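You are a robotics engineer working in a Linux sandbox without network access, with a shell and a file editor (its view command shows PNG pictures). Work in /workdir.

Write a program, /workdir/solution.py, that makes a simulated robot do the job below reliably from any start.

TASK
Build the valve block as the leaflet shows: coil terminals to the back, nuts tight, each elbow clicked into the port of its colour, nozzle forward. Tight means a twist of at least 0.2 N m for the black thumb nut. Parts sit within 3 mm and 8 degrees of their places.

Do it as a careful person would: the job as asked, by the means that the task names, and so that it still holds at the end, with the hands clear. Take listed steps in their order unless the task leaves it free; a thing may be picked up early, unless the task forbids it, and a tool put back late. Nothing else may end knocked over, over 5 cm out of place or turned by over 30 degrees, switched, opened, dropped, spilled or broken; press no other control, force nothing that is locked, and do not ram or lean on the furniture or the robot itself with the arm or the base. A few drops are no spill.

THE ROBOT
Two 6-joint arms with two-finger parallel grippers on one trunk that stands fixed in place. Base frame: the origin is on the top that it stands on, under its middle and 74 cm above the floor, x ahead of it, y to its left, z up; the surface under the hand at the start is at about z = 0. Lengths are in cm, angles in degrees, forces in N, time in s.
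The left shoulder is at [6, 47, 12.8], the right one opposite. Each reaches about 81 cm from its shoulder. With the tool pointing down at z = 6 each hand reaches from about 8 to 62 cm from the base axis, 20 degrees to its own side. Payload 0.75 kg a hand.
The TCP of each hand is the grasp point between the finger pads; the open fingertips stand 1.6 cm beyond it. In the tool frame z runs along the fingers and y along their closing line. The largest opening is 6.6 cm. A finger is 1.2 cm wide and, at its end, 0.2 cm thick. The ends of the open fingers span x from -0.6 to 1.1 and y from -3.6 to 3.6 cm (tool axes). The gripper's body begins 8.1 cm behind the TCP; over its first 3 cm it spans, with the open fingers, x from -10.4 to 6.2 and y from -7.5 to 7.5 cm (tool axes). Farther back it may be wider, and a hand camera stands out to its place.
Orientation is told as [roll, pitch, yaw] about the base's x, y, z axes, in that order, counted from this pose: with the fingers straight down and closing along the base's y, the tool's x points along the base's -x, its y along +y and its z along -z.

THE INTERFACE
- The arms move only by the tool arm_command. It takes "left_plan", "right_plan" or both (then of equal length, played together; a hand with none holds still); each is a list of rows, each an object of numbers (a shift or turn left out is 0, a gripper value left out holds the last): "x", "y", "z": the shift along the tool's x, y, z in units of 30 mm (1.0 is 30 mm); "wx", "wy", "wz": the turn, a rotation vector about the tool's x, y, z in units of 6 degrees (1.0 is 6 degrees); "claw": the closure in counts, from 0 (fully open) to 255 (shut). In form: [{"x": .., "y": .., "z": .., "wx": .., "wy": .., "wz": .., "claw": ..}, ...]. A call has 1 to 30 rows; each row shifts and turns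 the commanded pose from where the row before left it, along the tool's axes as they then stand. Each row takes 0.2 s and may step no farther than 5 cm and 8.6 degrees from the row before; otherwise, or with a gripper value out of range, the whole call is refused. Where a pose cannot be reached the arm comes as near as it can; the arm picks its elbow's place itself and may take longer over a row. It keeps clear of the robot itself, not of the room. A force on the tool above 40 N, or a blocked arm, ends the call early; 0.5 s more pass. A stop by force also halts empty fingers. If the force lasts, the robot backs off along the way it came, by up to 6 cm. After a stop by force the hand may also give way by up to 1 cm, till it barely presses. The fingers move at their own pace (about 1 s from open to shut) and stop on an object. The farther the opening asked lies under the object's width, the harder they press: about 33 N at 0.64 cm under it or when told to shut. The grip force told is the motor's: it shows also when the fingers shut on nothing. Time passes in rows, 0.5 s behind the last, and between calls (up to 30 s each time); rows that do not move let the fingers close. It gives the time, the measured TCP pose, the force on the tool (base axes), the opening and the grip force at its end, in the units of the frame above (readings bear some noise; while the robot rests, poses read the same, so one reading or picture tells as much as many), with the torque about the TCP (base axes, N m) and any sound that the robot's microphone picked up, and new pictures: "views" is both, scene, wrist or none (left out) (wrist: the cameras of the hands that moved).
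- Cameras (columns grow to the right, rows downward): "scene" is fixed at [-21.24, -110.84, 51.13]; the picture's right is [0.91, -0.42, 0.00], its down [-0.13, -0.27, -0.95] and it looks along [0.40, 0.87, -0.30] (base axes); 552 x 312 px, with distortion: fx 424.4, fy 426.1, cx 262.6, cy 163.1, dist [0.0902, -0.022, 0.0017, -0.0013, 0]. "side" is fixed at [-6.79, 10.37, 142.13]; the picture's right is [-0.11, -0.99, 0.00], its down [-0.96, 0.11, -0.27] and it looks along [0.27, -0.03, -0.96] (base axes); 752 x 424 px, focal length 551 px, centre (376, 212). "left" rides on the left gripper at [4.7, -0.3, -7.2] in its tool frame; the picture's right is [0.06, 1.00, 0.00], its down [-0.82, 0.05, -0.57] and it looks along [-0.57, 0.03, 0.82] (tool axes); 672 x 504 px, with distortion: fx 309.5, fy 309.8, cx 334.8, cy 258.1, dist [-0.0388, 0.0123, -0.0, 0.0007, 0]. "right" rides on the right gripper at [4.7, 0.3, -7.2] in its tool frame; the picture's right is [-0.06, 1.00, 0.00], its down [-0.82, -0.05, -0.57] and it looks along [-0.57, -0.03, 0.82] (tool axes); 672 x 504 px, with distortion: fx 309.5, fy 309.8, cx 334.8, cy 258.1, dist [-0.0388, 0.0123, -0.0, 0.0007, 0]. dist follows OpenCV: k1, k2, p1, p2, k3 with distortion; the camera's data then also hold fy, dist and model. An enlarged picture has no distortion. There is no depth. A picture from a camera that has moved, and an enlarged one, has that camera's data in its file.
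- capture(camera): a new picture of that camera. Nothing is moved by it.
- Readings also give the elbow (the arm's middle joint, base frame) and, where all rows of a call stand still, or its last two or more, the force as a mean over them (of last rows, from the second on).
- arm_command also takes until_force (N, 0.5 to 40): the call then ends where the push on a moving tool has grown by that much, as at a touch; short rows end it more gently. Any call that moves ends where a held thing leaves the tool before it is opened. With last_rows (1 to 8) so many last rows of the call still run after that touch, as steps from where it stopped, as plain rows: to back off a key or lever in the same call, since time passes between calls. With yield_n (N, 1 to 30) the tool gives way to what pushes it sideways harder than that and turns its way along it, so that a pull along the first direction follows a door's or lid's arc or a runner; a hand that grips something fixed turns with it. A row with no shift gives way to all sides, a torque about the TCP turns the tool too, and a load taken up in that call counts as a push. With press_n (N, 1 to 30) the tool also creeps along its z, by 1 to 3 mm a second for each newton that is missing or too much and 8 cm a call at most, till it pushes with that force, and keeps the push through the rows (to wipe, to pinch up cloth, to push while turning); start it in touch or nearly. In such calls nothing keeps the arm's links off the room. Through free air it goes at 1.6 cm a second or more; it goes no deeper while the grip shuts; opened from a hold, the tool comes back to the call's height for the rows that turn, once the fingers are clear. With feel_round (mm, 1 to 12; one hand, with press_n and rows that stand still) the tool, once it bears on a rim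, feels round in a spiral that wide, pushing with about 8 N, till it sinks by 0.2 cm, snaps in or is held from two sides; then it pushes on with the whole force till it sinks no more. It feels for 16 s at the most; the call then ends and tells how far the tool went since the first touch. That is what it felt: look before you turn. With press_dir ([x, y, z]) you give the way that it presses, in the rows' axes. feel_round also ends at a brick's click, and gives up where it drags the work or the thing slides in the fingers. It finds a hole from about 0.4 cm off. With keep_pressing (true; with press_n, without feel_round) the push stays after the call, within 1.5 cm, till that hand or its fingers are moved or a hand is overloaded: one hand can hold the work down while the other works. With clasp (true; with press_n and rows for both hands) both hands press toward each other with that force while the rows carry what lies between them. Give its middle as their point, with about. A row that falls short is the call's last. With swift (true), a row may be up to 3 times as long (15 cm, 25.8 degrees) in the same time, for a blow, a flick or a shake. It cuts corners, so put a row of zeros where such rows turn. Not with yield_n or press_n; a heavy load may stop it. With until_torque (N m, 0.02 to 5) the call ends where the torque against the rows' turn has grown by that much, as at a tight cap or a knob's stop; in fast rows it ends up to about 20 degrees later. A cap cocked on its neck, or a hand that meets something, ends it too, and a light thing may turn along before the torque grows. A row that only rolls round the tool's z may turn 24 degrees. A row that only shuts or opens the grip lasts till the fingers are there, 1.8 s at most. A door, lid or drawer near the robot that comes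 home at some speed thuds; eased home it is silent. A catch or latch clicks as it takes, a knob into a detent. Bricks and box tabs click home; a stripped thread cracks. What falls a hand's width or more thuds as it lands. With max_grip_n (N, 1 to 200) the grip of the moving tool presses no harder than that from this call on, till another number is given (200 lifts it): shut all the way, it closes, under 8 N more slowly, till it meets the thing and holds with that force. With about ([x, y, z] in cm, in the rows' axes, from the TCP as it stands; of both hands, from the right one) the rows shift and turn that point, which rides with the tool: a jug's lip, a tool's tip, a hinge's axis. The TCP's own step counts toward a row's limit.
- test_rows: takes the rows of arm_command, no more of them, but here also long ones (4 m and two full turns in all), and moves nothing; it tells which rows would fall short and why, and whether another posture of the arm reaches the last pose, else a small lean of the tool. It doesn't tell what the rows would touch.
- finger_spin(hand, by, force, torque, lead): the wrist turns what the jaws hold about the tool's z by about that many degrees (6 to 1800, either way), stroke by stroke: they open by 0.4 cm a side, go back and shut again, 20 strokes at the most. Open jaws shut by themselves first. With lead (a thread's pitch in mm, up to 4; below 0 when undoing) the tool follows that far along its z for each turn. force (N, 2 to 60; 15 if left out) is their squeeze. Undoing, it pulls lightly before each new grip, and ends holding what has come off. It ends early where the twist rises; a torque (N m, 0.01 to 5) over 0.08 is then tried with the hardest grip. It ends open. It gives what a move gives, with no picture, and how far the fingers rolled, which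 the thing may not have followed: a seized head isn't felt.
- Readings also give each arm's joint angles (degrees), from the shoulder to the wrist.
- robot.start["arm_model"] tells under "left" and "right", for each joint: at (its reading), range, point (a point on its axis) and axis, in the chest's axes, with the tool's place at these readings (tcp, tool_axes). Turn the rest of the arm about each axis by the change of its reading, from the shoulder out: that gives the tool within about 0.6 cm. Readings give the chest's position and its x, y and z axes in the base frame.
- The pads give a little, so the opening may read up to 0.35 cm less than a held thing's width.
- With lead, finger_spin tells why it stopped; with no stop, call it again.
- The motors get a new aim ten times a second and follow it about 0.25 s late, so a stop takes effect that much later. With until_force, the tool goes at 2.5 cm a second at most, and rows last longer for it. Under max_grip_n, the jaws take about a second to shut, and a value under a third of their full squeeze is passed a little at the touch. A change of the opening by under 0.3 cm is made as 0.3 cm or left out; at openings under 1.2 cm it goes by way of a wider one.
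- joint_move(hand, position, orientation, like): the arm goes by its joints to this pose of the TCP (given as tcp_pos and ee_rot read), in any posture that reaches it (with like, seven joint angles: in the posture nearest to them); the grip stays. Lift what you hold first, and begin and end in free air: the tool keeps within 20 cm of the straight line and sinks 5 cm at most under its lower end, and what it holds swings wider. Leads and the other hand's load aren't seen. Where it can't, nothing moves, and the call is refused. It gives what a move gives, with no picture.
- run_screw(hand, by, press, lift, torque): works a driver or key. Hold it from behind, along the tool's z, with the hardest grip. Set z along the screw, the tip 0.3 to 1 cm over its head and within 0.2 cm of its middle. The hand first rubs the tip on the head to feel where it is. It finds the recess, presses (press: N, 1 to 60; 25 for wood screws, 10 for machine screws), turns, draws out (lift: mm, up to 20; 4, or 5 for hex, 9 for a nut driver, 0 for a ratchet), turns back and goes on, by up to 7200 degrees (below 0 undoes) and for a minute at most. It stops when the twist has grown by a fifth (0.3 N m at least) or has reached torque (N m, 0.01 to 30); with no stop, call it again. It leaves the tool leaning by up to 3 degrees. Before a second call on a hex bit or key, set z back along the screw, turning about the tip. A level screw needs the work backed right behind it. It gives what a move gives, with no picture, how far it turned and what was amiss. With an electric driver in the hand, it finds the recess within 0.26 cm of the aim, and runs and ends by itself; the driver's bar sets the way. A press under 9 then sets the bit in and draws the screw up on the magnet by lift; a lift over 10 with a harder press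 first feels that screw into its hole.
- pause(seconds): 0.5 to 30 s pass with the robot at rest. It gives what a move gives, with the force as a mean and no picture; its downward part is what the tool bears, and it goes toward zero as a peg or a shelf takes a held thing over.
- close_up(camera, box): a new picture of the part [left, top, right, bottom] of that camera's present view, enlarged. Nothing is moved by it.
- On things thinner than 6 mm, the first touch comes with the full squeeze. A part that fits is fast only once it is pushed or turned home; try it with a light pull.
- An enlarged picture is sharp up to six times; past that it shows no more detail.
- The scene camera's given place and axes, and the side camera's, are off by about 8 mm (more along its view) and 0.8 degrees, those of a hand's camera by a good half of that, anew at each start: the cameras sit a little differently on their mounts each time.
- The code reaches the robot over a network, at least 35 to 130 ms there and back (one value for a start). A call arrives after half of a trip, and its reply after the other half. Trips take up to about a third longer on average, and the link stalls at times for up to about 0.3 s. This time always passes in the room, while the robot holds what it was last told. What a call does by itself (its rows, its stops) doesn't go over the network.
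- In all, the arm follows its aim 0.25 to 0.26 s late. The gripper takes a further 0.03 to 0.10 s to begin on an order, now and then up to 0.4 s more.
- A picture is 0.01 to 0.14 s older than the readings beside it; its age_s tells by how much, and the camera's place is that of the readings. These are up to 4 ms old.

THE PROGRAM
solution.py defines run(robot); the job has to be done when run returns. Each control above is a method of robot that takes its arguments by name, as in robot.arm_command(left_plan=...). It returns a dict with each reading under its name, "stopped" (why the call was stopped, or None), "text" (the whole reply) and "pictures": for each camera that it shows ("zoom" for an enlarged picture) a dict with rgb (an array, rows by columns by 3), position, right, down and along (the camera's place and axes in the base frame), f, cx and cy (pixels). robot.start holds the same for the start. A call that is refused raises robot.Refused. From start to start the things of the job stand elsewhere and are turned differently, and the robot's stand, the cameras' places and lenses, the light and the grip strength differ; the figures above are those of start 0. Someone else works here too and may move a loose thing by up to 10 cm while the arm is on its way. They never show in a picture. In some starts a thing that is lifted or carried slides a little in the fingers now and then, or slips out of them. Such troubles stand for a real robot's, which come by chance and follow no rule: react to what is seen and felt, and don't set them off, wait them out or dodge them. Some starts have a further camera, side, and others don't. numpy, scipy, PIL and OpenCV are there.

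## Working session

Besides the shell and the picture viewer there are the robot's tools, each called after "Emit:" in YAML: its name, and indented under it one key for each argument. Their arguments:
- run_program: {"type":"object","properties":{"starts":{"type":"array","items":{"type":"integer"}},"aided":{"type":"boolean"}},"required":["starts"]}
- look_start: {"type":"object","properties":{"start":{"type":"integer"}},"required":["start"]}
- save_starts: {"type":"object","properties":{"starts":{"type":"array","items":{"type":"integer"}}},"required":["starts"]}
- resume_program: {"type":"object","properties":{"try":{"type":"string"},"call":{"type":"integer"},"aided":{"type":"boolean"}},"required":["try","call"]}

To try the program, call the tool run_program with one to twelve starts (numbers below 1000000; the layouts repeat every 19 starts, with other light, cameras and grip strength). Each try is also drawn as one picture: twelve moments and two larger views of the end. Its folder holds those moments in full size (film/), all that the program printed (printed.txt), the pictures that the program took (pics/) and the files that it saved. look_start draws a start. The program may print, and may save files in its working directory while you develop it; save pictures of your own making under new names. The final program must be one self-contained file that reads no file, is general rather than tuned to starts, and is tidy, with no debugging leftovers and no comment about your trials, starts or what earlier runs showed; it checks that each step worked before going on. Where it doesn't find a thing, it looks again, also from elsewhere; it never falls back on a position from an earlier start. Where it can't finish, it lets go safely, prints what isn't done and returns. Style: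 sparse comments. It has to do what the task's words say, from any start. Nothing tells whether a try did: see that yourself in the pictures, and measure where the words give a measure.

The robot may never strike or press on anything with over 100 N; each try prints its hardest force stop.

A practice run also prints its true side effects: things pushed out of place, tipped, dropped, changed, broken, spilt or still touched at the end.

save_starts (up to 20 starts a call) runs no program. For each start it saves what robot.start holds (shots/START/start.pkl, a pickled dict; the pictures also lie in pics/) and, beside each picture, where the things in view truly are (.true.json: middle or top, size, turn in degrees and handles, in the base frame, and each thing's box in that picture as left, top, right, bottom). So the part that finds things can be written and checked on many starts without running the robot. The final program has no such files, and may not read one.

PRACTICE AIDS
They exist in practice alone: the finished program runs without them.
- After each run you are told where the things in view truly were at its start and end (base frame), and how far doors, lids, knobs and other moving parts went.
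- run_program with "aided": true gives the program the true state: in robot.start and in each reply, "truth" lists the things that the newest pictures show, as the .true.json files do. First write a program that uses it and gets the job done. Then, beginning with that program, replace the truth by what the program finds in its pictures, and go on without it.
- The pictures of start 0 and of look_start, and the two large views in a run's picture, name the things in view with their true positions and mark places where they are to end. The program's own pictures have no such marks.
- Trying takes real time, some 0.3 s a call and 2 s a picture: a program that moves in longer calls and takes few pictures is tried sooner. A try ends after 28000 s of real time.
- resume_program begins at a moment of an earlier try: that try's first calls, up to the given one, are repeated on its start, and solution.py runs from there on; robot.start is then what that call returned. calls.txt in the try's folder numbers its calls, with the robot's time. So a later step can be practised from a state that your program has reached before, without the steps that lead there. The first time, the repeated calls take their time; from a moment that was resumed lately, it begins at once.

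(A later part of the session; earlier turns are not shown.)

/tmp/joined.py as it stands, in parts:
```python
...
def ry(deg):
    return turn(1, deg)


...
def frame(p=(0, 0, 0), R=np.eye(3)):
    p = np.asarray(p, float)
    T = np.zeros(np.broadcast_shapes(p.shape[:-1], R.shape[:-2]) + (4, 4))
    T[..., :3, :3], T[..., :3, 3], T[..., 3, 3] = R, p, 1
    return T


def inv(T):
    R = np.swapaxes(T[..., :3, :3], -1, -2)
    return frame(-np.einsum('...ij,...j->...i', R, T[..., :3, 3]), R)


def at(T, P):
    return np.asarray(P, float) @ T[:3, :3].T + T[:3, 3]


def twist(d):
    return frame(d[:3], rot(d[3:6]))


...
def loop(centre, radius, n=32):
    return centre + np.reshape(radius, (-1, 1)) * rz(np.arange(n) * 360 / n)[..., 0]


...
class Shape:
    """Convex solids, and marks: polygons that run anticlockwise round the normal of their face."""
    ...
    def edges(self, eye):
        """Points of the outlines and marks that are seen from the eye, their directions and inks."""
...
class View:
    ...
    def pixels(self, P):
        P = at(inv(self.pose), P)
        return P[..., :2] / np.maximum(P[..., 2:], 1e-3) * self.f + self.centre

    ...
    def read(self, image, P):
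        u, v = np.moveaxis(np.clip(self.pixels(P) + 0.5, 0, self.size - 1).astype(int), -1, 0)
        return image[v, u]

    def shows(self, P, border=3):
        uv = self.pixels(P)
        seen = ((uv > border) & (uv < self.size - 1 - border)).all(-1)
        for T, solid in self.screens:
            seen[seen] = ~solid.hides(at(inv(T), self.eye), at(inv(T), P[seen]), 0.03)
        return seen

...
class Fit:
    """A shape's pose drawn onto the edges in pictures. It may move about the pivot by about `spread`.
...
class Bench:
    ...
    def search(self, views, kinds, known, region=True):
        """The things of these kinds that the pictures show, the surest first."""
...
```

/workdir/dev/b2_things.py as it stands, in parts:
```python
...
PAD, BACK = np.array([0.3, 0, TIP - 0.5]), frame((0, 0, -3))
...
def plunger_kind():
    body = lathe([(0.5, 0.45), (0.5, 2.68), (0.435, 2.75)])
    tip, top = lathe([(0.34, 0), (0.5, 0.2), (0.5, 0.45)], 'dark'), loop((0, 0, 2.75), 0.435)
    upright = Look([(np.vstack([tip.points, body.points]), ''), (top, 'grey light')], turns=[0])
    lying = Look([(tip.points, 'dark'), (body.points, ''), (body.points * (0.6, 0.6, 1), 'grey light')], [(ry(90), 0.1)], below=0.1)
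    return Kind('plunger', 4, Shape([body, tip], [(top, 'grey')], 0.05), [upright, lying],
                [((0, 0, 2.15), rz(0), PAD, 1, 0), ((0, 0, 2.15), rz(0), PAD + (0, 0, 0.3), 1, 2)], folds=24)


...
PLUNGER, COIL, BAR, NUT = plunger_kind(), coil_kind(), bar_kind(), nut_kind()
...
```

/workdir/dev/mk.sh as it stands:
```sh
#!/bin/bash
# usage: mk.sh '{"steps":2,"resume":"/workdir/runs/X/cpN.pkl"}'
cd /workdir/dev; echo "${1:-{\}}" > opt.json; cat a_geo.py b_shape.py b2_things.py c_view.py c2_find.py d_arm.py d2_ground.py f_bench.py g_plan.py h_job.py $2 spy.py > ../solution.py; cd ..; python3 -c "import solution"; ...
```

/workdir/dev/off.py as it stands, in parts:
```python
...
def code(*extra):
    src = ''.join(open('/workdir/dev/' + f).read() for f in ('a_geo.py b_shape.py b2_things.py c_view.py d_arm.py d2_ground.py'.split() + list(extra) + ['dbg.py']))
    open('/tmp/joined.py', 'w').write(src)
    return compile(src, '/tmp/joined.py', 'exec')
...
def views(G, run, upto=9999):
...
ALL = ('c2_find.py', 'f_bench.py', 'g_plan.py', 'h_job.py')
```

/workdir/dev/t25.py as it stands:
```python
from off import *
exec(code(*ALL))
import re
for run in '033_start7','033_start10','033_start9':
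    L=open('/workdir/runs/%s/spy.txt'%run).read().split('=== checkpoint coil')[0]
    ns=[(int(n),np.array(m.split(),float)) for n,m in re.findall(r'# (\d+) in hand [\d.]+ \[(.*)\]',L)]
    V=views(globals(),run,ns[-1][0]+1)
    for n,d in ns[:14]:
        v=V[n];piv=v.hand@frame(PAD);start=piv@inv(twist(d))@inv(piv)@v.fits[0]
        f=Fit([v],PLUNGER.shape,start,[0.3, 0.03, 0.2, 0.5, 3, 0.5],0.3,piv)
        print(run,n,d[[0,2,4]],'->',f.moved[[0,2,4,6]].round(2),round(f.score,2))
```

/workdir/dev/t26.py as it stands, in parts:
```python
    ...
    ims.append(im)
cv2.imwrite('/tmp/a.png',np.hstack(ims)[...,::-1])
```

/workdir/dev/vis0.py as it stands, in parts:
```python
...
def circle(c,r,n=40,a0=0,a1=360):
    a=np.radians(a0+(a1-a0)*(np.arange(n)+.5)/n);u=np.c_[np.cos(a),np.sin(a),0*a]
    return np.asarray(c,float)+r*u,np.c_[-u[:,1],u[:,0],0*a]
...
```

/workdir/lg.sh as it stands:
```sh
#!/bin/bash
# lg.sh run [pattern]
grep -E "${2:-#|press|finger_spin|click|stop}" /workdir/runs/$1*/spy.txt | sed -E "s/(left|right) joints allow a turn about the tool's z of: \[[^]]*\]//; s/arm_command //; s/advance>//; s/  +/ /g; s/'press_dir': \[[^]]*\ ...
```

```bash
cd /workdir/dev; cat > t27.py <<'E'
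from off import *
exec(code(*ALL))
import re
ims=[]
for run,n in ('033_start7',121),('033_start7',192),('033_start7',162),('033_start10',117):
    L=open('/workdir/runs/%s/spy.txt'%run).read()
    d=np.array(re.search(r'# %d in hand [\d.]+ \[(.*)\]'%n,L).group(1).split(),float)
    v=views(globals(),run,n+1)[n];piv=v.hand@frame(PAD);start=piv@inv(twist(d))@inv(piv)@v.fits[0]
    F=[Fit([v],PLUNGER.shape,piv@frame(R=ry(a))@inv(piv)@start,[0.3, 0.03, 0.2, 0.5, 3, 0.5],0.3,piv) for a in (0,4,-4)]
    print([(round(f.score,2),round(f.moved[4]+a,1)) for f,a in zip(F,(0,4,-4))]);f=F[0]
    T=frame(f.moved[6]*f.ray)@f.pose;c=v.pixels(at(T,PLUNGER.middle)).astype(int);k=1.6
    im=cv2.resize(v.raw[c[1]-130:c[1]+130,c[0]-100:c[0]+100],None,fx=k,fy=k,interpolation=2)
    P=at(T,PLUNGER.shape.edges(at(inv(T),v.eye))[0])
    for u in (v.pixels(P[v.shows(P)])-c+(100.5,130.5))*k-.5: cv2.circle(im,tuple(np.round(u*16).astype(int).tolist()),14,(255,0,255),-1,cv2.LINE_AA,4)
    ims.append(im)
cv2.imwrite('/tmp/a.png',np.hstack(ims)[...,::-1])
E
python3 t27.py
```

```text
[(np.float64(0.79), np.float64(-3.6)), (np.float64(0.79), np.float64(-3.5)), (np.float64(0.8), np.float64(-3.6))]
[(np.float64(0.76), np.float64(-3.1)), (np.float64(0.78), np.float64(-3.2)), (np.float64(0.77), np.float64(-3.2))]
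[(np.float64(0.92), np.float64(0.0)), (np.float64(0.92), np.float64(0.0)), (np.float64(0.92), np.float64(0.0))]
[(np.float64(0.8), np.float64(-2.7)), (np.float64(0.8), np.float64(-2.7)), (np.float64(0.8), np.float64(-2.7))]
```

View /tmp/a.png

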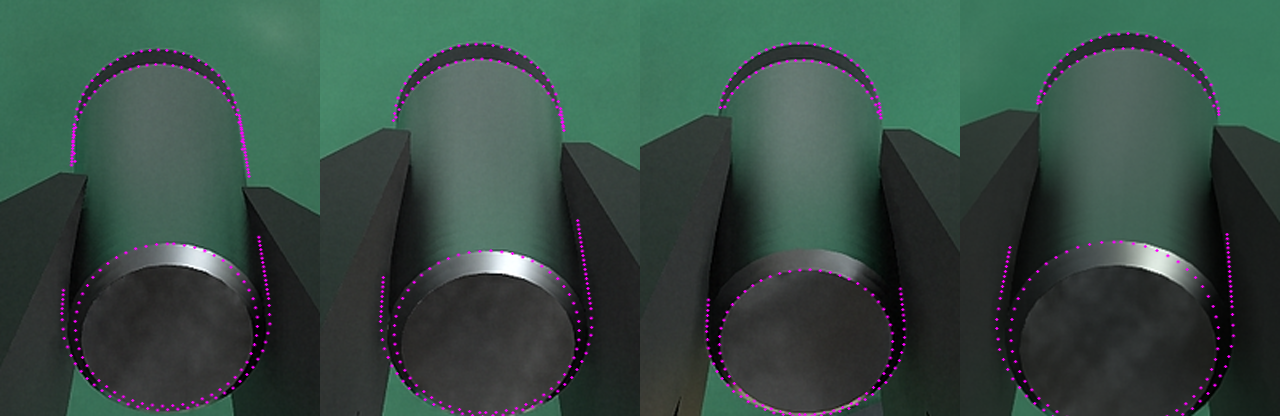

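```bash
cd /workdir/dev; python3 - <<'E'
s=open('b2_things.py').read()
s=s.replace("Shape([body, tip], [(top, 'grey')], 0.05)","Shape([body, tip], [(top, 'any'), (loop((0, 0, 2.68), 0.5), 'grey')], 0.05)")
open('b2_things.py','w').write(s)
E
python3 t25.py | awk '{printf "%s %s | ", $2, substr($0,index($0,"->")+3)} NR%3==0{print ""}' | head -8; python3 t12.py 7 17; ./mk.sh '{}'
```

```text
99 [ 0.17 -0.01  0.62 -0.01] 0.82 | 102 [-0.01  0.05  3.79  0.02] 0.83 | 121 [ 0.04 -0.08 -0.08 -0.01] 0.87 | 
124 [-0.06  0.11  2.77  0.04] 0.85 | 143 [ 0.12 -0.04  0.17 -0.01] 0.87 | 146 [-0.02  0.09  4.57  0.03] 0.82 | 
162 [-0.1  -0.12 -0.12 -0.02] 0.88 | 165 [ 0.    0.02 -1.44  0.  ] 0.72 | 192 [ 0.23 -0.02  0.74 -0.01] 0.87 | 
195 [-0.02  0.13  4.92  0.04] 0.81 | 213 [ 0.25 -0.24 -0.01 -0.07] 0.83 | 217 [-0.   -0.03 -0.6  -0.01] 0.82 | 
233 [ 0.08 -0.06  0.44 -0.01] 0.83 | 236 [ 0.04  0.    1.1  -0.  ] 0.7 | 97 [ 0.12 -0.08 -0.16 -0.03] 0.76 | 
100 [0.02 0.05 0.8  0.02] 0.69 | 117 [-0.09 -0.04  0.53 -0.  ] 0.81 | 120 [-0.06  0.11  2.55  0.03] 0.82 | 
136 [-0.07 -0.03  0.46 -0.  ] 0.81 | 139 [ 0.01  0.01 -0.92  0.  ] 0.66 | 165 [ 0.01 -0.04  0.61 -0.01] 0.8 | 
168 [ 0.08 -0.01  2.94 -0.01] 0.68 | 198 [ 0.05 -0.11  0.7  -0.03] 0.81 | 202 [-0.05  0.08  2.41  0.04] 0.68 | 
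7 8s racks [-27, 27] b0.63 c0.65 e0.81 n0.84 p0.86 extra ['plunger [ 35. -17.] 0.49'] missed []
17 7s racks [-27, 27] b0.80 c0.65 e0.70 n0.84 p0.66 extra ['plunger [ 39. -62.] 0.50', 'plunger [58. 16.] 0.47'] missed []
```

Emit:
run_program:
  starts: [2,3,4,6,8,9]

```text
start 2: the program ran to its end; ended at 1890 s after 940 calls; force stops 1, the hardest at 45 N; side effects: none; picture: runs/036_start2/film.png
truly, at the start (base frame, cm): valve plunger middle [24.6, 10.4, 1.4], turned 168.0 degrees; valve coil middle [34.9, -11.0, 1.4], turned -54.0 degrees; valve plunger middle [20.2, 16.3, 1.4], turned 32.0 degrees; valve coil middle [9.2, 16.4, 1.4], turned -28.0 degrees; valve plunger middle [49.2, 13.3, 1.4], turned 25.0 degrees; valve coil middle [21.9, 5.6, 1.4], turned -63.0 degrees; valve plunger middle [13.7, 12.9, 1.4], turned -172.0 degrees; valve coil middle [18.2, 32.0, 1.4], turned -63.0 degrees; clamp bar middle [15.5, -14.6, 0.5], turned -103.0 degrees; red hose elbow middle [29.2, -55.3, 0.8], turned -174.0 degrees; yellow hose elbow middle [34.5, -20.7, 0.8], turned 69.0 degrees; green hose elbow middle [20.4, -52.2, 0.8], turned 118.0 degrees; blue hose elbow middle [41.4, -37.6, 0.8], turned 42.0 degrees; black thumb nut middle [2.1, -11.4, 0.8], turned 26.0 degrees; black thumb nut middle [21.8, -32.4, 0.8], turned 87.0 degrees; air fitting middle [43.2, 42.2, 1.2], turned -94.0 degrees
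truly, at the end (base frame, cm): valve plunger middle [26.9, -4.0, 4.4], turned -147.0 degrees; valve coil middle [34.9, -11.0, 1.4], turned -54.0 degrees; valve plunger middle [26.9, -7.9, 4.4], turned 11.0 degrees; valve coil middle [9.2, 16.4, 1.4], turned -28.0 degrees; valve plunger middle [26.9, -15.9, 4.4], turned 165.0 degrees; valve coil middle [21.9, 5.6, 1.4], turned -63.0 degrees; valve plunger middle [17.9, -25.8, 1.4], turned -111.0 degrees; valve coil middle [18.2, 32.0, 1.4], turned -63.0 degrees; clamp bar middle [15.5, -14.6, 0.5], turned -103.0 degrees; red hose elbow middle [29.2, -55.3, 0.8], turned -174.0 degrees; yellow hose elbow middle [34.5, -20.7, 0.8], turned 69.0 degrees; green hose elbow middle [20.4, -52.2, 0.8], turned 118.0 degrees; blue hose elbow middle [41.4, -37.6, 0.8], turned 42.0 degrees; black thumb nut middle [2.1, -11.4, 0.8], turned 26.0 degrees; black thumb nut middle [21.8, -32.4, 0.8], turned 87.0 degrees; air manifold middle [26.4, -10.0, 4.6], turned -90.0 degrees
146 TROUBLE the plunger is not where it was
150 TROUBLE the left arm did not get to its pose: stopped in row 16 (left hand): t
152 TROUBLE the left arm did not get to its pose: stopped in row 11 (left hand): t
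157 gone plunger
200 STUCK 0: 0.3 -0.6 0.02 -1.7 F1;
222 STUCK 0: 1.0 -0.0 0.16 -1.3 F-1;
243 STUCK 0: -0.9 0.9 -0.32 -2.6 F-0;
246 TROUBLE the plunger does not go in
291 TROUBLE the fingers did not get the plunger
294 gone plunger
300 gone plunger
383 STUCK 0: 0.3 -1.1 -0.13 0.2 F3;
406 STUCK 0: 0.5 -1.1 0.28 2.1 F2;
427 STUCK 0: 0.9 -1.9 0.22 -0.5 F7;
430 TROUBLE the plunger does not go in
471 STUCK 0: 1.4 -0.5 -0.59 0.2 F0;
491 STUCK 0: -0.2 -0.0 -0.09 0.6 F1;
511 STUCK 0: 1.3 0.6 -0.27 -0.7 F1;
514 TROUBLE the plunger does not go in
550 STUCK 0: -0.2 0.4 -0.43 -0.7 F-0;
570 STUCK 0: -1.0 1.1 0.03 -0.2 F-0;
592 STUCK 0: 0.2 0.1 0.17 1.1 F1;
595 TROUBLE the plunger does not go in
631 STUCK 0: -0.3 1.1 0.15 -0.3 F1;
651 STUCK 0: 1.7 0.1 0.03 -1.0 F1;
671 STUCK 0: 0.3 0.6 0.10 -0.9 F1;
674 TROUBLE the plunger does not go in
709 STUCK 0: -0.6 0.0 -0.49 0.4 F-0;
733 STUCK 0: -0.7 0.4 0.16 2.7 F0;
753 STUCK 0: -0.0 0.2 0.23 0.9 F1;
756 TROUBLE the plunger does not go in
769 TROUBLE no grasp brings the plunger to its seat
800 STUCK 0: -0.5 -0.3 -0.35 -0.7 F1;
820 STUCK 0: 0.1 0.6 0.10 0.1 F0;
842 STUCK 0: 1.0 -0.4 0.31 0.9 F-0;
845 TROUBLE the plunger does not go in
858 TROUBLE no grasp brings the plunger to its seat
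888 STUCK 0: 0.7 -0.1 -0.03 0.6 F1;
909 STUCK 0: -0.3 0.5 0.28 0.7 F0;
930 STUCK 0: 0.1 0.1 0.19 0.6 F-0;
933 TROUBLE the plunger does not go in
NOT DONE gave up on the plunger

start 3: the program ran to its end; ended at 712 s after 348 calls; force stops 0; side effects: none; picture: runs/036_start3/film.png
truly, at the start (base frame, cm): valve plunger middle [42.4, 28.8, 1.4], turned -81.0 degrees; valve coil middle [49.4, 19.6, 1.4], turned -127.0 degrees; valve plunger middle [53.3, 41.0, 1.4], turned -23.0 degrees; valve coil middle [38.6, 34.8, 1.4], turned -4.0 degrees; valve plunger middle [31.3, 29.0, 1.4], turned 172.0 degrees; valve coil middle [38.1, 27.2, 1.4], turned 130.0 degrees; valve plunger middle [17.5, 18.5, 1.4], turned -102.0 degrees; valve coil middle [27.9, 36.9, 1.4], turned -19.0 degrees; clamp bar middle [27.4, 13.6, 0.5], turned -108.0 degrees; red hose elbow middle [43.6, -34.1, 0.8], turned 86.0 degrees; yellow hose elbow middle [30.8, -19.8, 0.8], turned 28.0 degrees; green hose elbow middle [53.1, -20.9, 0.8], turned -142.0 degrees; blue hose elbow middle [39.2, -11.6, 0.8], turned -59.0 degrees; black thumb nut middle [23.6, -2.1, 0.8], turned -142.0 degrees; black thumb nut middle [38.6, -19.1, 0.8], turned -71.0 degrees; air manifold middle [41.4, 10.0, 4.6], turned -90.0 degrees
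truly, at the end (base frame, cm): valve plunger middle [42.0, 7.9, 4.4], turned -104.0 degrees; valve coil middle [49.4, 19.6, 1.4], turned -127.0 degrees; valve plunger middle [42.0, 4.0, 4.4], turned -57.0 degrees; valve coil middle [38.6, 34.8, 1.4], turned -4.0 degrees; valve plunger middle [41.9, 16.0, 4.4], turned 167.0 degrees; valve coil middle [38.1, 27.2, 1.4], turned 130.0 degrees; valve plunger middle [42.0, 12.0, 4.4], turned -48.0 degrees; valve coil middle [27.9, 36.9, 1.4], turned -19.0 degrees; clamp bar middle [27.4, 13.6, 0.5], turned -108.0 degrees; red hose elbow middle [43.6, -34.1, 0.8], turned 86.0 degrees; yellow hose elbow middle [30.8, -19.8, 0.8], turned 28.0 degrees; green hose elbow middle [53.1, -20.9, 0.8], turned -142.0 degrees; blue hose elbow middle [39.2, -11.6, 0.8], turned -59.0 degrees; black thumb nut middle [23.6, -2.1, 0.8], turned -142.0 degrees; black thumb nut middle [38.6, -19.1, 0.8], turned -71.0 degrees; air manifold middle [41.4, 10.0, 4.6], turned -90.0 degrees
121 TROUBLE the fingers did not get the plunger
159 TROUBLE the fingers did not get the plunger
199 TROUBLE the fingers did not get the plunger
231 gone plunger
237 gone plunger
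243 gone plunger
251 gone plunger
300 TROUBLE no grasp brings the plunger to its seat
306 TROUBLE no grasp brings the plunger to its seat
312 TROUBLE no grasp brings the plunger to its seat
316 TROUBLE no grasp brings the plunger to its seat
322 TROUBLE no grasp brings the plunger to its seat
328 TROUBLE no grasp brings the plunger to its seat
332 TROUBLE no grasp brings the plunger to its seat
336 TROUBLE no grasp brings the plunger to its seat
342 TROUBLE no grasp brings the plunger to its seat
348 TROUBLE no grasp brings the plunger to its seat
NOT DONE gave up on the plunger

start 4: the program ran to its end; ended at 638 s after 398 calls; force stops 0; side effects: none; picture: runs/036_start4/film.png
truly, at the start (base frame, cm): valve plunger middle [34.8, 9.8, 1.4], turned 83.0 degrees; valve coil middle [26.6, 23.6, 1.4], turned 97.0 degrees; valve plunger middle [11.6, 32.5, 1.4], turned -173.0 degrees; valve coil middle [19.6, 34.2, 1.4], turned -79.0 degrees; valve plunger middle [27.2, 31.8, 1.4], turned 16.0 degrees; valve coil middle [7.9, 22.6, 1.4], turned -115.0 degrees; valve plunger middle [17.7, 17.5, 1.4], turned -168.0 degrees; valve coil middle [24.6, 41.2, 1.4], turned 16.0 degrees; clamp bar middle [10.3, 4.2, 0.5], turned -99.0 degrees; red hose elbow middle [25.0, -18.5, 0.8], turned -144.0 degrees; yellow hose elbow middle [38.8, -18.5, 0.8], turned 179.0 degrees; green hose elbow middle [44.4, -33.2, 0.8], turned -85.0 degrees; blue hose elbow middle [12.0, -21.6, 0.8], turned -47.0 degrees; black thumb nut middle [4.9, -15.0, 0.8], turned -147.0 degrees; black thumb nut middle [20.5, -12.3, 0.8], turned -59.0 degrees; air manifold middle [26.4, 5.0, 4.6], turned -90.0 degrees
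truly, at the end (base frame, cm): valve plunger middle [26.9, 3.0, 4.4], turned -167.0 degrees; valve coil middle [26.6, 23.6, 1.4], turned 97.0 degrees; valve plunger middle [26.9, 11.0, 4.4], turned -124.0 degrees; valve coil middle [19.6, 34.2, 1.4], turned -79.0 degrees; valve plunger middle [26.9, -1.0, 4.4], turned 37.0 degrees; valve coil middle [7.9, 22.6, 1.4], turned -115.0 degrees; valve plunger middle [26.9, 7.0, 4.4], turned -100.0 degrees; valve coil middle [24.6, 41.2, 1.4], turned 16.0 degrees; clamp bar middle [10.3, 4.2, 0.5], turned -99.0 degrees; red hose elbow middle [25.0, -18.5, 0.8], turned -144.0 degrees; yellow hose elbow middle [38.8, -18.5, 0.8], turned 179.0 degrees; green hose elbow middle [44.4, -33.2, 0.8], turned -85.0 degrees; blue hose elbow middle [12.0, -21.6, 0.8], turned -47.0 degrees; black thumb nut middle [4.9, -15.0, 0.8], turned -147.0 degrees; black thumb nut middle [20.5, -12.3, 0.8], turned -59.0 degrees; air manifold middle [26.3, 5.0, 4.6], turned -90.0 degrees
125 TROUBLE the fingers did not get the plunger
229 TROUBLE the fingers did not get the plunger
234 gone plunger
242 gone plunger
250 gone plunger
297 TROUBLE no grasp brings the plunger to its seat
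313 TROUBLE the fingers did not get the plunger
322 TROUBLE the plunger is not where it was
329 TROUBLE the plunger is not where it was
343 TROUBLE the fingers did not get the plunger
349 TROUBLE no grasp brings the plunger to its seat
353 TROUBLE no grasp brings the plunger to its seat
359 TROUBLE no grasp brings the plunger to its seat
364 gone plunger
371 TROUBLE no grasp brings the plunger to its seat
374 gone plunger
392 TROUBLE the fingers did not get the plunger
398 TROUBLE no grasp brings the plunger to its seat
NOT DONE gave up on the plunger

start 6: the program ran to its end; ended at 1709 s after 1036 calls; force stops 0; side effects: none; picture: runs/036_start6/film.png
truly, at the start (base frame, cm): valve plunger middle [17.5, 12.4, 1.4], turned -20.0 degrees; valve coil middle [14.1, 22.3, 1.4], turned 161.0 degrees; valve plunger middle [25.6, 40.1, 1.4], turned 142.0 degrees; valve coil middle [20.0, 36.4, 1.4], turned -105.0 degrees; valve plunger middle [34.4, -0.7, 1.4], turned -117.0 degrees; valve coil middle [5.7, 23.6, 1.4], turned -149.0 degrees; valve plunger middle [37.2, 18.3, 1.4], turned 13.0 degrees; valve coil middle [10.5, 33.5, 1.4], turned 5.0 degrees; clamp bar middle [10.8, 6.5, 0.5], turned 88.0 degrees; red hose elbow middle [46.7, -15.4, 0.8], turned 74.0 degrees; yellow hose elbow middle [39.0, -13.6, 0.8], turned 139.0 degrees; green hose elbow middle [28.6, -21.7, 0.8], turned -50.0 degrees; blue hose elbow middle [37.0, 7.3, 0.8], turned 55.0 degrees; black thumb nut middle [17.8, -2.3, 0.8], turned 51.0 degrees; black thumb nut middle [38.8, -27.1, 0.8], turned 104.0 degrees; air manifold middle [26.4, 10.0, 4.6], turned -90.0 degrees
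truly, at the end (base frame, cm): valve plunger middle [26.9, 16.0, 4.4], turned 31.0 degrees; valve coil middle [27.1, 12.0, 4.4], turned -90.0 degrees; valve plunger middle [26.9, 4.0, 4.4], turned 153.0 degrees; valve coil middle [27.1, 16.0, 4.4], turned -90.0 degrees; valve plunger middle [26.9, 12.0, 4.4], turned -79.0 degrees; valve coil middle [27.2, 8.0, 4.4], turned -90.0 degrees; valve plunger middle [26.9, 8.0, 4.4], turned 146.0 degrees; valve coil middle [27.1, 4.0, 4.4], turned -92.0 degrees; clamp bar middle [26.8, 9.9, 6.2], turned 90.0 degrees; red hose elbow middle [22.8, 16.0, 3.3], turned -90.0 degrees; yellow hose elbow middle [22.8, 12.0, 3.3], turned -90.0 degrees; green hose elbow middle [22.8, 8.0, 3.3], turned -90.0 degrees; blue hose elbow middle [22.8, 4.0, 3.3], turned -90.0 degrees; black thumb nut middle [26.9, 19.6, 7.4], turned 41.0 degrees; black thumb nut middle [26.9, 0.4, 7.5], turned 97.0 degrees; hex bolt middle [46.5, -41.7, 0.9], turned -89.0 degrees
381 TROUBLE the fingers did not get the bar
384 gone bar
401 TROUBLE there is nowhere to put the bar
401 TROUBLE again
422 TROUBLE the left arm did not get to its pose: stopped in row 17 (left hand): t
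826 STUCK 0: 1.8 -2.9 -0.13 3.5 F2;
847 STUCK 0: -0.1 -0.2 -0.15 -0.7 F1;

start 8: the program ran to its end; ended at 894 s after 413 calls; force stops 0; side effects: none; picture: runs/036_start8/film.png
truly, at the start (base frame, cm): valve plunger middle [12.4, 23.7, 1.4], turned -88.0 degrees; valve coil middle [27.0, 12.6, 1.4], turned 178.0 degrees; valve plunger middle [14.6, 13.4, 1.4], turned 50.0 degrees; valve coil middle [24.0, 20.6, 1.4], turned -109.0 degrees; valve plunger middle [17.9, 24.8, 1.4], turned 51.0 degrees; valve coil middle [8.3, 15.5, 1.4], turned 151.0 degrees; valve plunger middle [35.9, 0.4, 1.4], turned 41.0 degrees; valve coil middle [19.8, 30.2, 1.4], turned 6.0 degrees; clamp bar middle [11.9, -0.7, 0.5], turned -102.0 degrees; red hose elbow middle [28.3, -23.6, 0.8], turned 141.0 degrees; yellow hose elbow middle [39.7, -34.5, 0.8], turned -81.0 degrees; green hose elbow middle [19.0, -4.9, 0.8], turned -54.0 degrees; blue hose elbow middle [34.1, -18.0, 0.8], turned -160.0 degrees; black thumb nut middle [23.4, -36.3, 0.8], turned -58.0 degrees; black thumb nut middle [-2.0, -28.5, 0.8], turned -147.0 degrees; leaflet middle [50.5, -6.8, 13.3], turned -87.0 degrees
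truly, at the end (base frame, cm): valve plunger middle [27.0, -7.0, 4.4], turned 11.0 degrees; valve coil middle [20.7, 13.1, 1.4], turned 179.0 degrees; valve plunger middle [26.9, -11.0, 4.4], turned 44.0 degrees; valve coil middle [24.0, 20.6, 1.4], turned -109.0 degrees; valve plunger middle [26.9, -3.0, 4.4], turned 104.0 degrees; valve coil middle [8.3, 15.5, 1.4], turned 151.0 degrees; valve plunger middle [26.9, 1.0, 4.4], turned 172.0 degrees; valve coil middle [19.8, 30.2, 1.4], turned 6.0 degrees; clamp bar middle [11.9, -0.7, 0.5], turned -102.0 degrees; red hose elbow middle [28.3, -23.6, 0.8], turned 141.0 degrees; yellow hose elbow middle [39.7, -34.5, 0.8], turned -81.0 degrees; green hose elbow middle [19.0, -4.9, 0.8], turned -54.0 degrees; blue hose elbow middle [34.1, -18.0, 0.8], turned -160.0 degrees; black thumb nut middle [23.4, -36.3, 0.8], turned -58.0 degrees; black thumb nut middle [-2.0, -28.5, 0.8], turned -147.0 degrees; air fitting middle [43.2, 47.2, 1.2], turned -94.0 degrees
129 TROUBLE the fingers did not get the plunger
199 TROUBLE the plunger is not where it was put
248 STUCK 0: -0.7 -0.7 -0.39 -1.5 F5;
269 STUCK 0: 0.1 -3.8 0.15 2.4 F0;
292 STUCK 0: 0.9 0.9 0.19 -1.1 F0;
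295 TROUBLE the plunger does not go in
337 TROUBLE the fingers did not get the plunger
342 gone plunger
350 gone plunger
358 gone plunger
364 gone plunger
371 TROUBLE no grasp brings the plunger to its seat
374 gone plunger
381 TROUBLE no grasp brings the plunger to its seat
385 TROUBLE no grasp brings the plunger to its seat
389 TROUBLE no grasp brings the plunger to its seat
393 TROUBLE no grasp brings the plunger to its seat
397 TROUBLE no grasp brings the plunger to its seat
401 TROUBLE no grasp brings the plunger to its seat
405 TROUBLE no grasp brings the plunger to its seat
409 TROUBLE no grasp brings the plunger to its seat
413 TROUBLE no grasp brings the plunger to its seat
NOT DONE gave up on the plunger

start 9: the program ran to its end; ended at 647 s after 348 calls; force stops 0; side effects: none; picture: runs/036_start9/film.png
truly, at the start (base frame, cm): valve plunger middle [2.3, 20.7, 1.4], turned 7.0 degrees; valve coil middle [26.8, 11.0, 1.4], turned -29.0 degrees; valve plunger middle [9.1, 16.0, 1.4], turned 90.0 degrees; valve coil middle [36.4, 25.6, 1.4], turned 123.0 degrees; valve plunger middle [17.0, -7.6, 1.4], turned 126.0 degrees; valve coil middle [14.6, 17.4, 1.4], turned 71.0 degrees; valve plunger middle [6.1, -4.8, 1.4], turned 133.0 degrees; valve coil middle [23.4, 20.0, 1.4], turned 61.0 degrees; clamp bar middle [12.8, 0.6, 0.5], turned -88.0 degrees; red hose elbow middle [22.2, -47.1, 0.8], turned -86.0 degrees; yellow hose elbow middle [36.6, -16.0, 0.8], turned -39.0 degrees; green hose elbow middle [21.3, -22.1, 0.8], turned -21.0 degrees; blue hose elbow middle [48.5, -38.3, 0.8], turned 162.0 degrees; black thumb nut middle [20.8, -39.5, 0.8], turned 97.0 degrees; black thumb nut middle [6.5, -11.5, 0.8],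 turned -88.0 degrees; air manifold middle [26.4, -5.0, 4.6], turned -90.0 degrees
truly, at the end (base frame, cm): valve plunger middle [26.9, -6.9, 4.4], turned 33.0 degrees; valve coil middle [26.8, 11.0, 1.4], turned -29.0 degrees; valve coil middle [36.4, 25.6, 1.4], turned 123.0 degrees; valve plunger middle [26.9, -11.0, 4.4], turned 78.0 degrees; valve coil middle [14.6, 17.4, 1.4], turned 71.0 degrees; valve coil middle [23.4, 20.0, 1.4], turned 61.0 degrees; clamp bar middle [12.8, 0.6, 0.5], turned -88.0 degrees; red hose elbow middle [22.2, -47.1, 0.8], turned -86.0 degrees; yellow hose elbow middle [36.6, -16.0, 0.8], turned -39.0 degrees; green hose elbow middle [21.3, -22.1, 0.8], turned -21.0 degrees; blue hose elbow middle [48.5, -38.3, 0.8], turned 162.0 degrees; black thumb nut middle [20.8, -39.5, 0.8], turned 97.0 degrees; black thumb nut middle [6.5, -11.5, 0.8], turned -88.0 degrees; air manifold middle [26.3, -5.0, 4.6], turned -90.0 degrees; leaflet middle [51.2, -1.4, 13.3], turned -89.0 degrees; air fitting middle [43.2, 47.2, 1.2], turned -94.0 degrees
121 TROUBLE the fingers did not get the plunger
168 TROUBLE the fingers did not get the plunger
230 TROUBLE the fingers did not get the plunger
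233 gone plunger
239 gone plunger
245 gone plunger
253 gone plunger
300 TROUBLE no grasp brings the plunger to its seat
306 TROUBLE no grasp brings the plunger to its seat
312 TROUBLE no grasp brings the plunger to its seat
316 TROUBLE no grasp brings the plunger to its seat
322 TROUBLE no grasp brings the plunger to its seat
328 TROUBLE no grasp brings the plunger to its seat
334 TROUBLE no grasp brings the plunger to its seat
340 TROUBLE no grasp brings the plunger to its seat
344 TROUBLE no grasp brings the plunger to its seat
348 TROUBLE no grasp brings the plunger to its seat
NOT DONE gave up on the plunger
```

```bash
cd /workdir; ./lg.sh 036_start3 '#' 120 | grep -vE "target|in hand|===" | head -48; n=$(grep -B3 "did not get the plunger" runs/036_start3/spy.txt | grep -c x); 
```

```text
 # 88 inspect plunger [31.32 29. 1.38] 0.95/0.59/0.0 [ 0.02 -0.02 -0.01 -0.07 0.67 -1.5 0.06]
 # 90 pick left cost 0.15 tilt 0.67 width 1 2.8 True
 # 91 hover 0.82 [-0.01 -0.02 -0. 0.18 -0.56 8.51 0. ]
 # 94 gripped [-0.06 0.01 -0.02 0.24 -0.23 -0.53] 0.87 1 [ 0.9 -1.4 2.4]
 # 98 put final [41.96 16.01 4.4 ] 1.3 0.0
 # 107 INSERTED 0: -0.0 -0.4 -0.20 0.8 F1; 0: -0.0 0.2 0.00 -3.3 F0; 0: 0.2 0.1 0.02 -7.2 F-1; 0: 0.1 -0.2 0.04 -15.9 F3
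 # 111 left 0.45 1.17 [-0.14 0.05 -0.53 0.2 -0.97 -0.2 0.01] [np.float64(0.45), 0.0]
 # 113 pick left cost 0.18 tilt 0.0 width 1 2.8 True
 # 114 hover 0.49 [-0.04 0.05 -0.14 -0.14 -0.25 -2.65 0.1 ]
 # 119 gripped [ 0.04 0. 0.22 0.13 0.38 -0.2 ] 1.42 1 [-0.7 1.3 0.4]
 # 121 TROUBLE the fingers did not get the plunger
 # 125 inspect plunger [17.52 18.48 1.38] 0.89/0.83/0.0 [ 0.06 -0.03 0. 0.08 0.07 -4.95 -0. ]
 # 127 pick left cost 0.17 tilt 0.11 width 1 2.8 True
 # 128 hover 0.82 [-0.03 -0.05 0. -0.13 0.04 -3.41 -0. ]
 # 132 gripped [ 0.03 -0.13 -0.02 -0.01 -0.29 0.19] 0.87 1 [-0.4 1.3 3. ]
 # 136 put final [41.97 12.01 4.4 ] 1.3 0.0
 # 145 INSERTED 0: -0.1 -0.8 0.03 0.1 F0; 0: 0.1 -0.8 0.03 -3.1 F2; 0: -0.1 0.1 -0.06 -8.2 F0; 0: 0.5 -0.3 -0.04 -14.9 F
 # 149 left 0.5 1.24 [-0.2 0.1 -0.46 0.09 -0.99 4.94 -0.04] [np.float64(0.5), 0.0]
 # 151 pick left cost 0.18 tilt 0.0 width 1 2.8 True
 # 152 hover 0.48 [-0.03 0.05 -0.13 -0.22 -0.33 3.05 0.1 ]
 # 157 gripped [ 0.05 -0.04 0.1 0.19 -0.04 -0.04] 1.42 1 [ 1.5 -1. 2.1]
 # 159 TROUBLE the fingers did not get the plunger
 # 163 inspect plunger [42.4 28.8 1.38] 0.93/0.86/0.0 [ 0.03 -0.03 -0. -0.03 0.1 5.67 0. ]
 # 165 pick left cost 0.32 tilt 5.09 width 1 2.8 True
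 # 166 hover 0.88 [-0.03 0.01 -0. 0.03 -0.01 3.16 0. ]
 # 172 gripped [ 0.01 0.04 0.03 0.02 -0.06 -0.02] 0.87 1 [-0.9 -0.4 1.4]
 # 176 put final [41.98 8.01 4.4 ] 1.3 0.0
 # 185 INSERTED 0: 1.2 -0.6 0.03 -1.5 F4; 0: 1.1 -0.6 0.03 -1.6 F3; 0: 0.2 -0.3 0.04 -4.8 F2; 0: -0.0 0.2 0.06 -9.7 F2; 
 # 189 left 0.38 1.7 [-0.01 0.05 -0. 1.05 -0.5 -0.14 -0.01] [np.float64(0.38), 0.0]
 # 191 pick left cost 0.18 tilt 0.0 width 1 2.8 True
 # 192 hover 0.38 [-0.07 0.05 -0.02 -0.55 0.36 5.67 0.03]
 # 197 gripped [ 0.01 0. 0.14 0.31 -0.4 0.08] 0.0 1 [ 1.5 -3. 1.5]
 # 199 TROUBLE the fingers did not get the plunger
 # 203 inspect plunger [53.28 41. 1.38] 0.94/0.63/0.0 [ 0.02 0.01 -0.01 -0.13 0.16 15.47 0.05]
 # 205 pick left cost 0.31 tilt 4.86 width 1 2.8 True
 # 206 hover 0.86 [-0.02 -0.01 -0.01 0.19 0.03 3.38 0.02]
 # 212 gripped [ 0.05 -0.07 0.02 -0. 0.63 -0.16] 0.84 1 [-2.7 -0.1 0. ]
 # 216 put final [41.99 4.01 4.4 ] 1.3 0.0
 # 224 INSERTED 0: 0.1 0.2 -0.01 -2.8 F-0; 0: -0.0 0.3 -0.10 -7.1 F-1; 0: 0.1 -0.3 -0.18 -15.7 F2; -0.27
 # 228 left 0.56 -0.11 [-0.01 -0.01 -0.11 -0.18 0.28 -1.37 0.01] [np.float64(0.19), np.float64(0.56)]
 # 231 gone plunger [41.96 16.01 5.65]
 # 237 gone plunger [41.97 12.01 5.71]
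 # 243 gone plunger [41.98 8.01 6.17]
 # 251 gone plunger [46.88 -7.28 1.38]
 # 300 inspect plunger [47.4 46.4 0.5] 0.48/0.50/0.0 0.40/0.24/0.0 0.37/0.66/0.0 0.25/0.21/0.0 0.24/0.24/0.0 [-0.05 0.1 
 # 300 TROUBLE no grasp brings the plunger to its seat
 # 306 inspect plunger [ 47.6 -26.52 0.5 ] 0.48/0.29/0.0 0.39/0.32/0.0 0.36/0.45/0.0 0.23/0.23/0.0 0.23/0.20/0.0 [-0.08 
 # 306 TROUBLE no grasp brings the plunger to its seat
```

```bash
cd /workdir; grep -E "^(14[2-9]|15[0-3]) |# (13[0-9]|14[0-9]|15[0-9]) " runs/036_start2/spy.txt | cut -c1-330; echo; grep -E "# (3[5-9][0-9]|4[0-4][0-9]) |^(39[5-9]|40[0-4]|42[0-3]) " runs/036_start6/spy.txt | cut -c1-250
```

```text
   # 130 target 0.89 291 [ 0.03 -0.06  0.05  0.21  0.15 -0.09 -0.  ]
   # 134 INSERTED 0: -1.4 -0.2 -0.15 -9.5 F-2; 0: 0.3 -0.1 -0.13 -12.9 F2; 0.01
   # 138 target 0.87 260 [ 0.02 -0.06  0.07  0.23  0.01  0.01 -0.  ]
   # 138 left 0.22 1.09 [-0.07  0.04 -0.61 -0.19  0.41  3.22  0.02] [np.float64(0.22), 0.0]
142 194.5 advance>put>confirm>view>travel>follow>follow>play>play arm_command {'right_plan': 18} [26.87, -6.71, 11.67] [-0.2, 14.3, 60.0] [-3.2, -6.8, -0.1] 6.6 
143 None advance>put>confirm>view>look>look capture {'camera': 'right'} 
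   # 143 target 0.87 410 [ 0.   -0.   -0.   -0.08  0.01  0.01  0.  ]
   # 143 left 0.56 1.86 [-0.04 -0.    0.16  1.21 -0.66 -4.84 -0.06] [np.float64(0.56), 0.0]
   # 143 === checkpoint plunger
144 None advance>pick>travel>route test_rows {'right_plan': 10} every row is in reach
145 197.2 advance>pick>travel>follow>follow>play>play arm_command {'right_plan': 6} [26.96, -7.4, 10.88] [-0.8, -0.7, 61.1] [2.7, 6.1, 0.3] 2.81 
   # 145 pick right cost 0.25 tilt 0.0 width 1 2.8 True
146 None advance>pick>look>look close_up {'camera': 'right'} 
   # 146 hover 0.28 [ 0.11  0.12  0.04  0.41  0.54  2.58 -0.07]
   # 146 TROUBLE the plunger is not where it was
   # 146 === checkpoint plunger
147 None advance>next_part>inspect>view>use>park>travel>route test_rows {'right_plan': 9} every row is in reach
148 201.8 advance>next_part>inspect>view>use>park>travel>follow>follow>play>play arm_command {'right_plan': 17} [23.37, -38.05, 28.19] [1.5, -1.0, -0.3] [2.6, 1.2, 2.6] 6.6 
149 None advance>next_part>inspect>view>travel>route test_rows {'left_plan': 9} every row is in reach
150 205.7 advance>next_part>inspect>view>travel>follow>follow>play>play arm_command {'left_plan': 23} [52.63, 51.95, 18.59] [-11.6, 14.1, 43.3] [-1.9, -1.2, -0.7] 6.58 stopped in row 16 (left hand): the force on the tool passed its limit at 45 N (the readings are from after the stop); the commanded pose is now the measured one
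   # 150 TROUBLE the left arm did not get to its pose: stopped in row 16 (left hand): the force on the tool passed its limit at 45 N (the readings are from after the stop); the commanded pose is now the measured one
   # 150 === checkpoint plunger
151 None advance>next_part>inspect>view>travel>route test_rows {'left_plan': 9} every row is in reach
152 208.6 advance>next_part>inspect>view>travel>follow>follow>play>play arm_command {'left_plan': 30} [50.74, 48.77, 20.0] [-6.7, 16.3, 40.6] [-12.5, -3.2, -2.6] 6.58 stopped in row 11 (left hand): the arm was blocked (hand on something outside); the commanded pose is now the measured one
   # 152 TROUBLE the left arm did not get to its pose: stopped in row 11 (left hand): the arm was blocked (hand on something outside); the commanded pose is now the measured one
   # 152 === checkpoint plunger
153 None advance>next_part>inspect>view>use>park>travel>route test_rows {'left_plan': 9} every row is in reach
   # 157 gone plunger [26.88 -8.    6.33]

   # 350 in hand 0.64 [ 0.14  0.01 -0.08  0.19 -2.15 -0.12 -0.01]
   # 352 put final [27.04  8.04  3.4 ] 2.3 0.0
   # 353 in hand 0.62 [ 0.02 -0.01 -0.02  0.28  0.05 -0.   -0.  ]
   # 354 target 0.97 166 [ 0.   -0.01  0.01  0.08  0.25 -0.   -0.  ]
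   # 362 INSERTED 0: -0.2 0.6 -0.02 -0.7 F4; 0: -0.7 0.7 0.01 -1.4 F6; 1: -0.9 1.1 -0.04 -8.0 F1; 1: -0.3 -0.1 -0.10 -14.9 F1; 1: -0.2 -0.1 -0.30 -22.5 F3; 0.05
   # 366 target 0.75 217 [ 0.04 -0.03  0.06  0.3   0.19 -0.06 -0.  ]
   # 366 left 0.49 -0.02 [ 0.01  0.   -0.02 -2.1  -0.22 -0.1   0.  ] [np.float64(0.49), np.float64(0.23)]
   # 366 === checkpoint bar
   # 370 inspect bar [10.98  6.56  0.45] 0.87/0.79/0.0 0.75/0.79/0.0 0.22/0.06/0.0 0.16/0.06/0.0 0.12/0.02/0.0 [-0.04 -0.16  0.05  0.01  0.32  0.91 -0.  ]
   # 372 pick left cost 14.87 tilt 15.82 width 2.2 3.2 False
   # 373 hover 0.79 [ 0.02  0.05  0.1   0.34  0.1  -0.09 -0.  ]
   # 379 gripped [-0.17  0.02 -0.01 -0.06 -0.18 -0.07] 0.0 2.2 [-0.4  3.5  1.2]
   # 381 TROUBLE the fingers did not get the bar
   # 381 === checkpoint bar
   # 384 gone bar [10.95  6.4   0.5 ]
   # 391 inspect bar [7.38 3.94 0.45] 0.85/0.98/0.0 0.83/0.98/0.0 0.21/0.08/0.0 0.19/0.16/0.0 0.13/0.08/0.0 [ 0.07  0.1   0.09 -0.16  0.24  1.22 -0.  ]
   # 393 pick left cost 23.78 tilt 41.71 width 2.2 3.2 False
   # 394 hover 0.83 [ 0.07  0.11 -0.05  0.12 -0.13  0.05  0.  ]
395 555.2 advance>pick>move>follow>follow>play>play arm_command {'left_plan': 3} [8.77, 11.99, 3.54] [-14.3, -39.8, -85.2] [-0.3, 4.3, 2.5] 3.18 
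396 556.3 advance>pick>settle>play>play arm_command {'left_plan': 2} [8.86, 11.45, 3.76] [-14.4, -40.3, -86.0] [-2.2, 2.8, 0.1] 3.18 
397 557.3 advance>pick>settle>play>play arm_command {'left_plan': 2} [9.11, 11.4, 3.75] [-14.7, -40.2, -84.7] [0.6, 0.7, -2.5] 3.18 
398 558.9 advance>pick>move>follow>follow>play>play arm_command {'left_plan': 5} [8.81, 10.29, 2.45] [-14.9, -40.2, -84.4] [0.3, 5.6, 3.6] 3.18 
399 559.9 advance>pick>grip arm_command {'left_plan': 1} [8.75, 10.19, 2.42] [-14.3, -40.1, -85.1] [-0.4, 5.5, 3.6] 2.24 
   # 399 gripped [-0.14  0.14 -0.09 -0.13 -0.15 -0.41] 2.24 2.2 [-0.4  5.5  3.6]
400 561.6 advance>pick>move>follow>follow>play>play arm_command {'left_plan': 5} [8.73, 10.26, 5.48] [-15.1, -40.5, -84.6] [0.3, 0.1, -4.1] 2.13 
401 None advance>pick>sight_load>look>look capture {'camera': 'left'} 
   # 401 slid? 0.18 0.44 [ 0.63  0.03 -0.06 -1.23 31.25 -0.18]
   # 401 in hand 0.44 [ 0.63  0.03 -0.06 -1.23  6.25  0.09  0.  ]
   # 401 TROUBLE there is nowhere to put the bar
   # 401 TROUBLE again there is nowhere to put the bar
402 567.9 recover>move>follow>follow>play>play arm_command {'left_plan': 7, 'until_force': 6} [8.83, 10.11, 2.6] [-15.1, -40.5, -84.6] [0.1, -0.1, 4.8] 2.1 
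403 569.1 recover>release>grip arm_command {'left_plan': 1} [8.8, 10.19, 2.4] [-14.9, -40.3, -85.0] [1.3, -1.6, 3.7] 2.62 
404 570.8 recover>release>move>follow>follow>play>play arm_command {'left_plan': 5} [9.39, 11.87, 4.93] [-15.7, -41.0, -84.3] [1.5, -4.2, -2.9] 2.62 
   # 407 === checkpoint bar
   # 411 inspect bar [6.76 3.8  0.45] 0.80/0.93/0.0 0.45/0.15/0.0 0.20/0.08/0.0 0.19/0.09/0.0 [ 0.02  0.15  0.08 -0.08  0.29 -0.57 -0.  ]
   # 413 pick left cost 20.71 tilt 32.32 width 2.2 3.2 False
   # 414 hover 0.78 [ 0.07  0.04  0.01 -0.09 -0.06  0.11 -0.  ]
   # 418 gripped [-0.03 -0.06 -0.13  0.03 -0.15  0.06] 2.2 2.2 [0.5 6.1 1.6]
420 None advance>pick>sight_load>look>look capture {'camera': 'left'} 
   # 420 in hand 0.6 [-0.15  0.04 -0.02 -1.95 -7.5   0.44 -0.  ]
421 None advance>put>travel>route test_rows {'left_plan': 10} every row is in reach
422 600.5 advance>put>travel>follow>follow>play>play arm_command {'left_plan': 21} [17.84, 31.06, 9.57] [11.1, 40.2, 65.9] [0.5, -0.1, 2.2] 0.0 stopped in row 17 (left hand): the held thing left the tool; the commanded pose is now the measured one
   # 422 TROUBLE the left arm did not get to its pose: stopped in row 17 (left hand): the held thing left the tool; the commanded pose is now the measured one
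423 601.7 recover>release>grip arm_command {'left_plan': 1} [17.85, 31.05, 9.56] [11.1, 40.2, 65.9] [-0.2, -1.2, -0.4] 2.59 
   # 433 === checkpoint bar
   # 437 inspect bar [13.14 29.28  0.45] 0.88/0.84/0.0 0.24/0.09/0.0 0.17/0.09/0.0 0.14/0.03/0.0 [ 0.11  0.09  0.   -0.32 -0.4  -0.14 -0.  ]
   # 439 pick left cost 3.09 tilt 4.89 width 2.2 3.2 True
   # 440 hover 0.85 [ 0.03  0.02 -0.02 -0.06  0.05 -0.05  0.  ]
   # 446 gripped [ 0.07  0.07  0.01 -0.32 -0.1  -0.45] 2.17 2.2 [1.6 0.6 1.4]
   # 448 in hand 0.73 [ 0.15  0.   -0.03  0.17 -0.36  0.33 -0.  ]
```

```bash
cd /workdir; grep -E "# (80[0-9]|8[1-6][0-9]) " runs/036_start6/spy.txt | cut -c1-420; python3 - <<'E'
from PIL import Image
import glob
ims=[Image.open(glob.glob('shots/%d/pics/*scene.png'%s)[0]).convert('RGB') for s in (2,5,13)]+[Image.open(sorted(glob.glob('runs/036_start2/film/*'))[1]).convert('RGB').resize((552,312))]
o=Image.new('RGB',(1104,624))
for i,im in enumerate(ims): o.paste(im.resize((552,312)),(i%2*552,i//2*312))
o.save('/tmp/a.png')
E
```

```text
   # 801 in hand 0.87 [0.03 0.   0.13 0.69 0.74 0.17 0.01]
   # 803 put final [23.71 12.02  3.  ] 1.4 0.0
   # 804 in hand 0.61 [ 0.03 -0.01  0.01  0.9  -6.98 -0.44  0.  ]
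   # 805 target 0.95 190 [-0.02  0.03  0.02 -0.04  0.03 -0.04 -0.  ]
   # 826 STUCK 0: 1.8 -2.9 -0.13 3.5 F2; 0: 1.1 -1.0 -0.14 2.1 F2; 0: 0.5 -0.5 -0.16 0.1 F2; 0: 0.7 -0.7 -0.16 -0.6 F4; 1: 1.6 0.3 0.31 -3.1 F2; 1: 1.4 -0.1 0.20 -5.0 F3; 1: -0.1 -0.2 0.10 -6.0 F10; 2: -0.2 -0.3 -0.21 -6.4 F12; 3: -0.2 -0.5 -0.21 -6.8 F11; 4: -0.4 -0.6 -0.22 -7.2 F13; 5: -0.6 -0.7 -0.12 -7.6 F11; 6: -0.4 -0.8 -0.13 -8.0 F11;
   # 829 in hand 0.63 [-0.13  0.    0.12 -0.16 -0.83  0.35  0.02]
   # 830 target 0.94 168 [ 0.01 -0.01  0.03 -0.04  0.02 -0.01 -0.  ]
   # 847 STUCK 0: -0.1 -0.2 -0.15 -0.7 F1; 0: -0.1 -0.2 -0.15 -0.7 F4; 1: 0.1 -0.4 -0.04 -0.7 F4; 2: 0.1 -0.3 -0.04 -0.8 F6; 3: 2.1 0.1 0.21 -6.6 F1; 3: -0.0 -0.3 0.11 -7.6 F9; 4: 0.1 -0.5 0.01 -8.5 F14; 5: 0.0 -0.6 0.09 -9.1 F12; 6: -0.2 -0.7 -0.41 -9.7 F12;
   # 850 in hand 0.63 [ 0.06 -0.   -0.03 -0.33 -1.22  0.41 -0.  ]
   # 851 target 0.95 159 [-0.02  0.02  0.02 -0.03  0.05  0.04 -0.  ]
   # 868 INSERTED 0: -0.0 -0.4 0.19 -0.1 F-0; 0: 1.3 -1.0 0.29 -1.8 F0; 0: 2.0 -0.2 0.16 -4.9 F-0; 0: -0.0 -0.0 0.13 -7.4 F8; 0: -0.2 -0.1 0.14 -7.6 F10; 1: -0.1 -0.4 -0.06 -8.1 F13; 2: -0.0 -0.7 -0.26 -8.6 F12; 3: 0.0 -0.8 -0.27 -9.1 F10; 4: -0.2 -0.8 -0.08 -9.7 F12; 5: -0.5 -0.9 -0.09 -10.2 F14; 0.38
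   # 869 push 14 [-0.6  2.  14.4] [24.   11.93  5.68]
```

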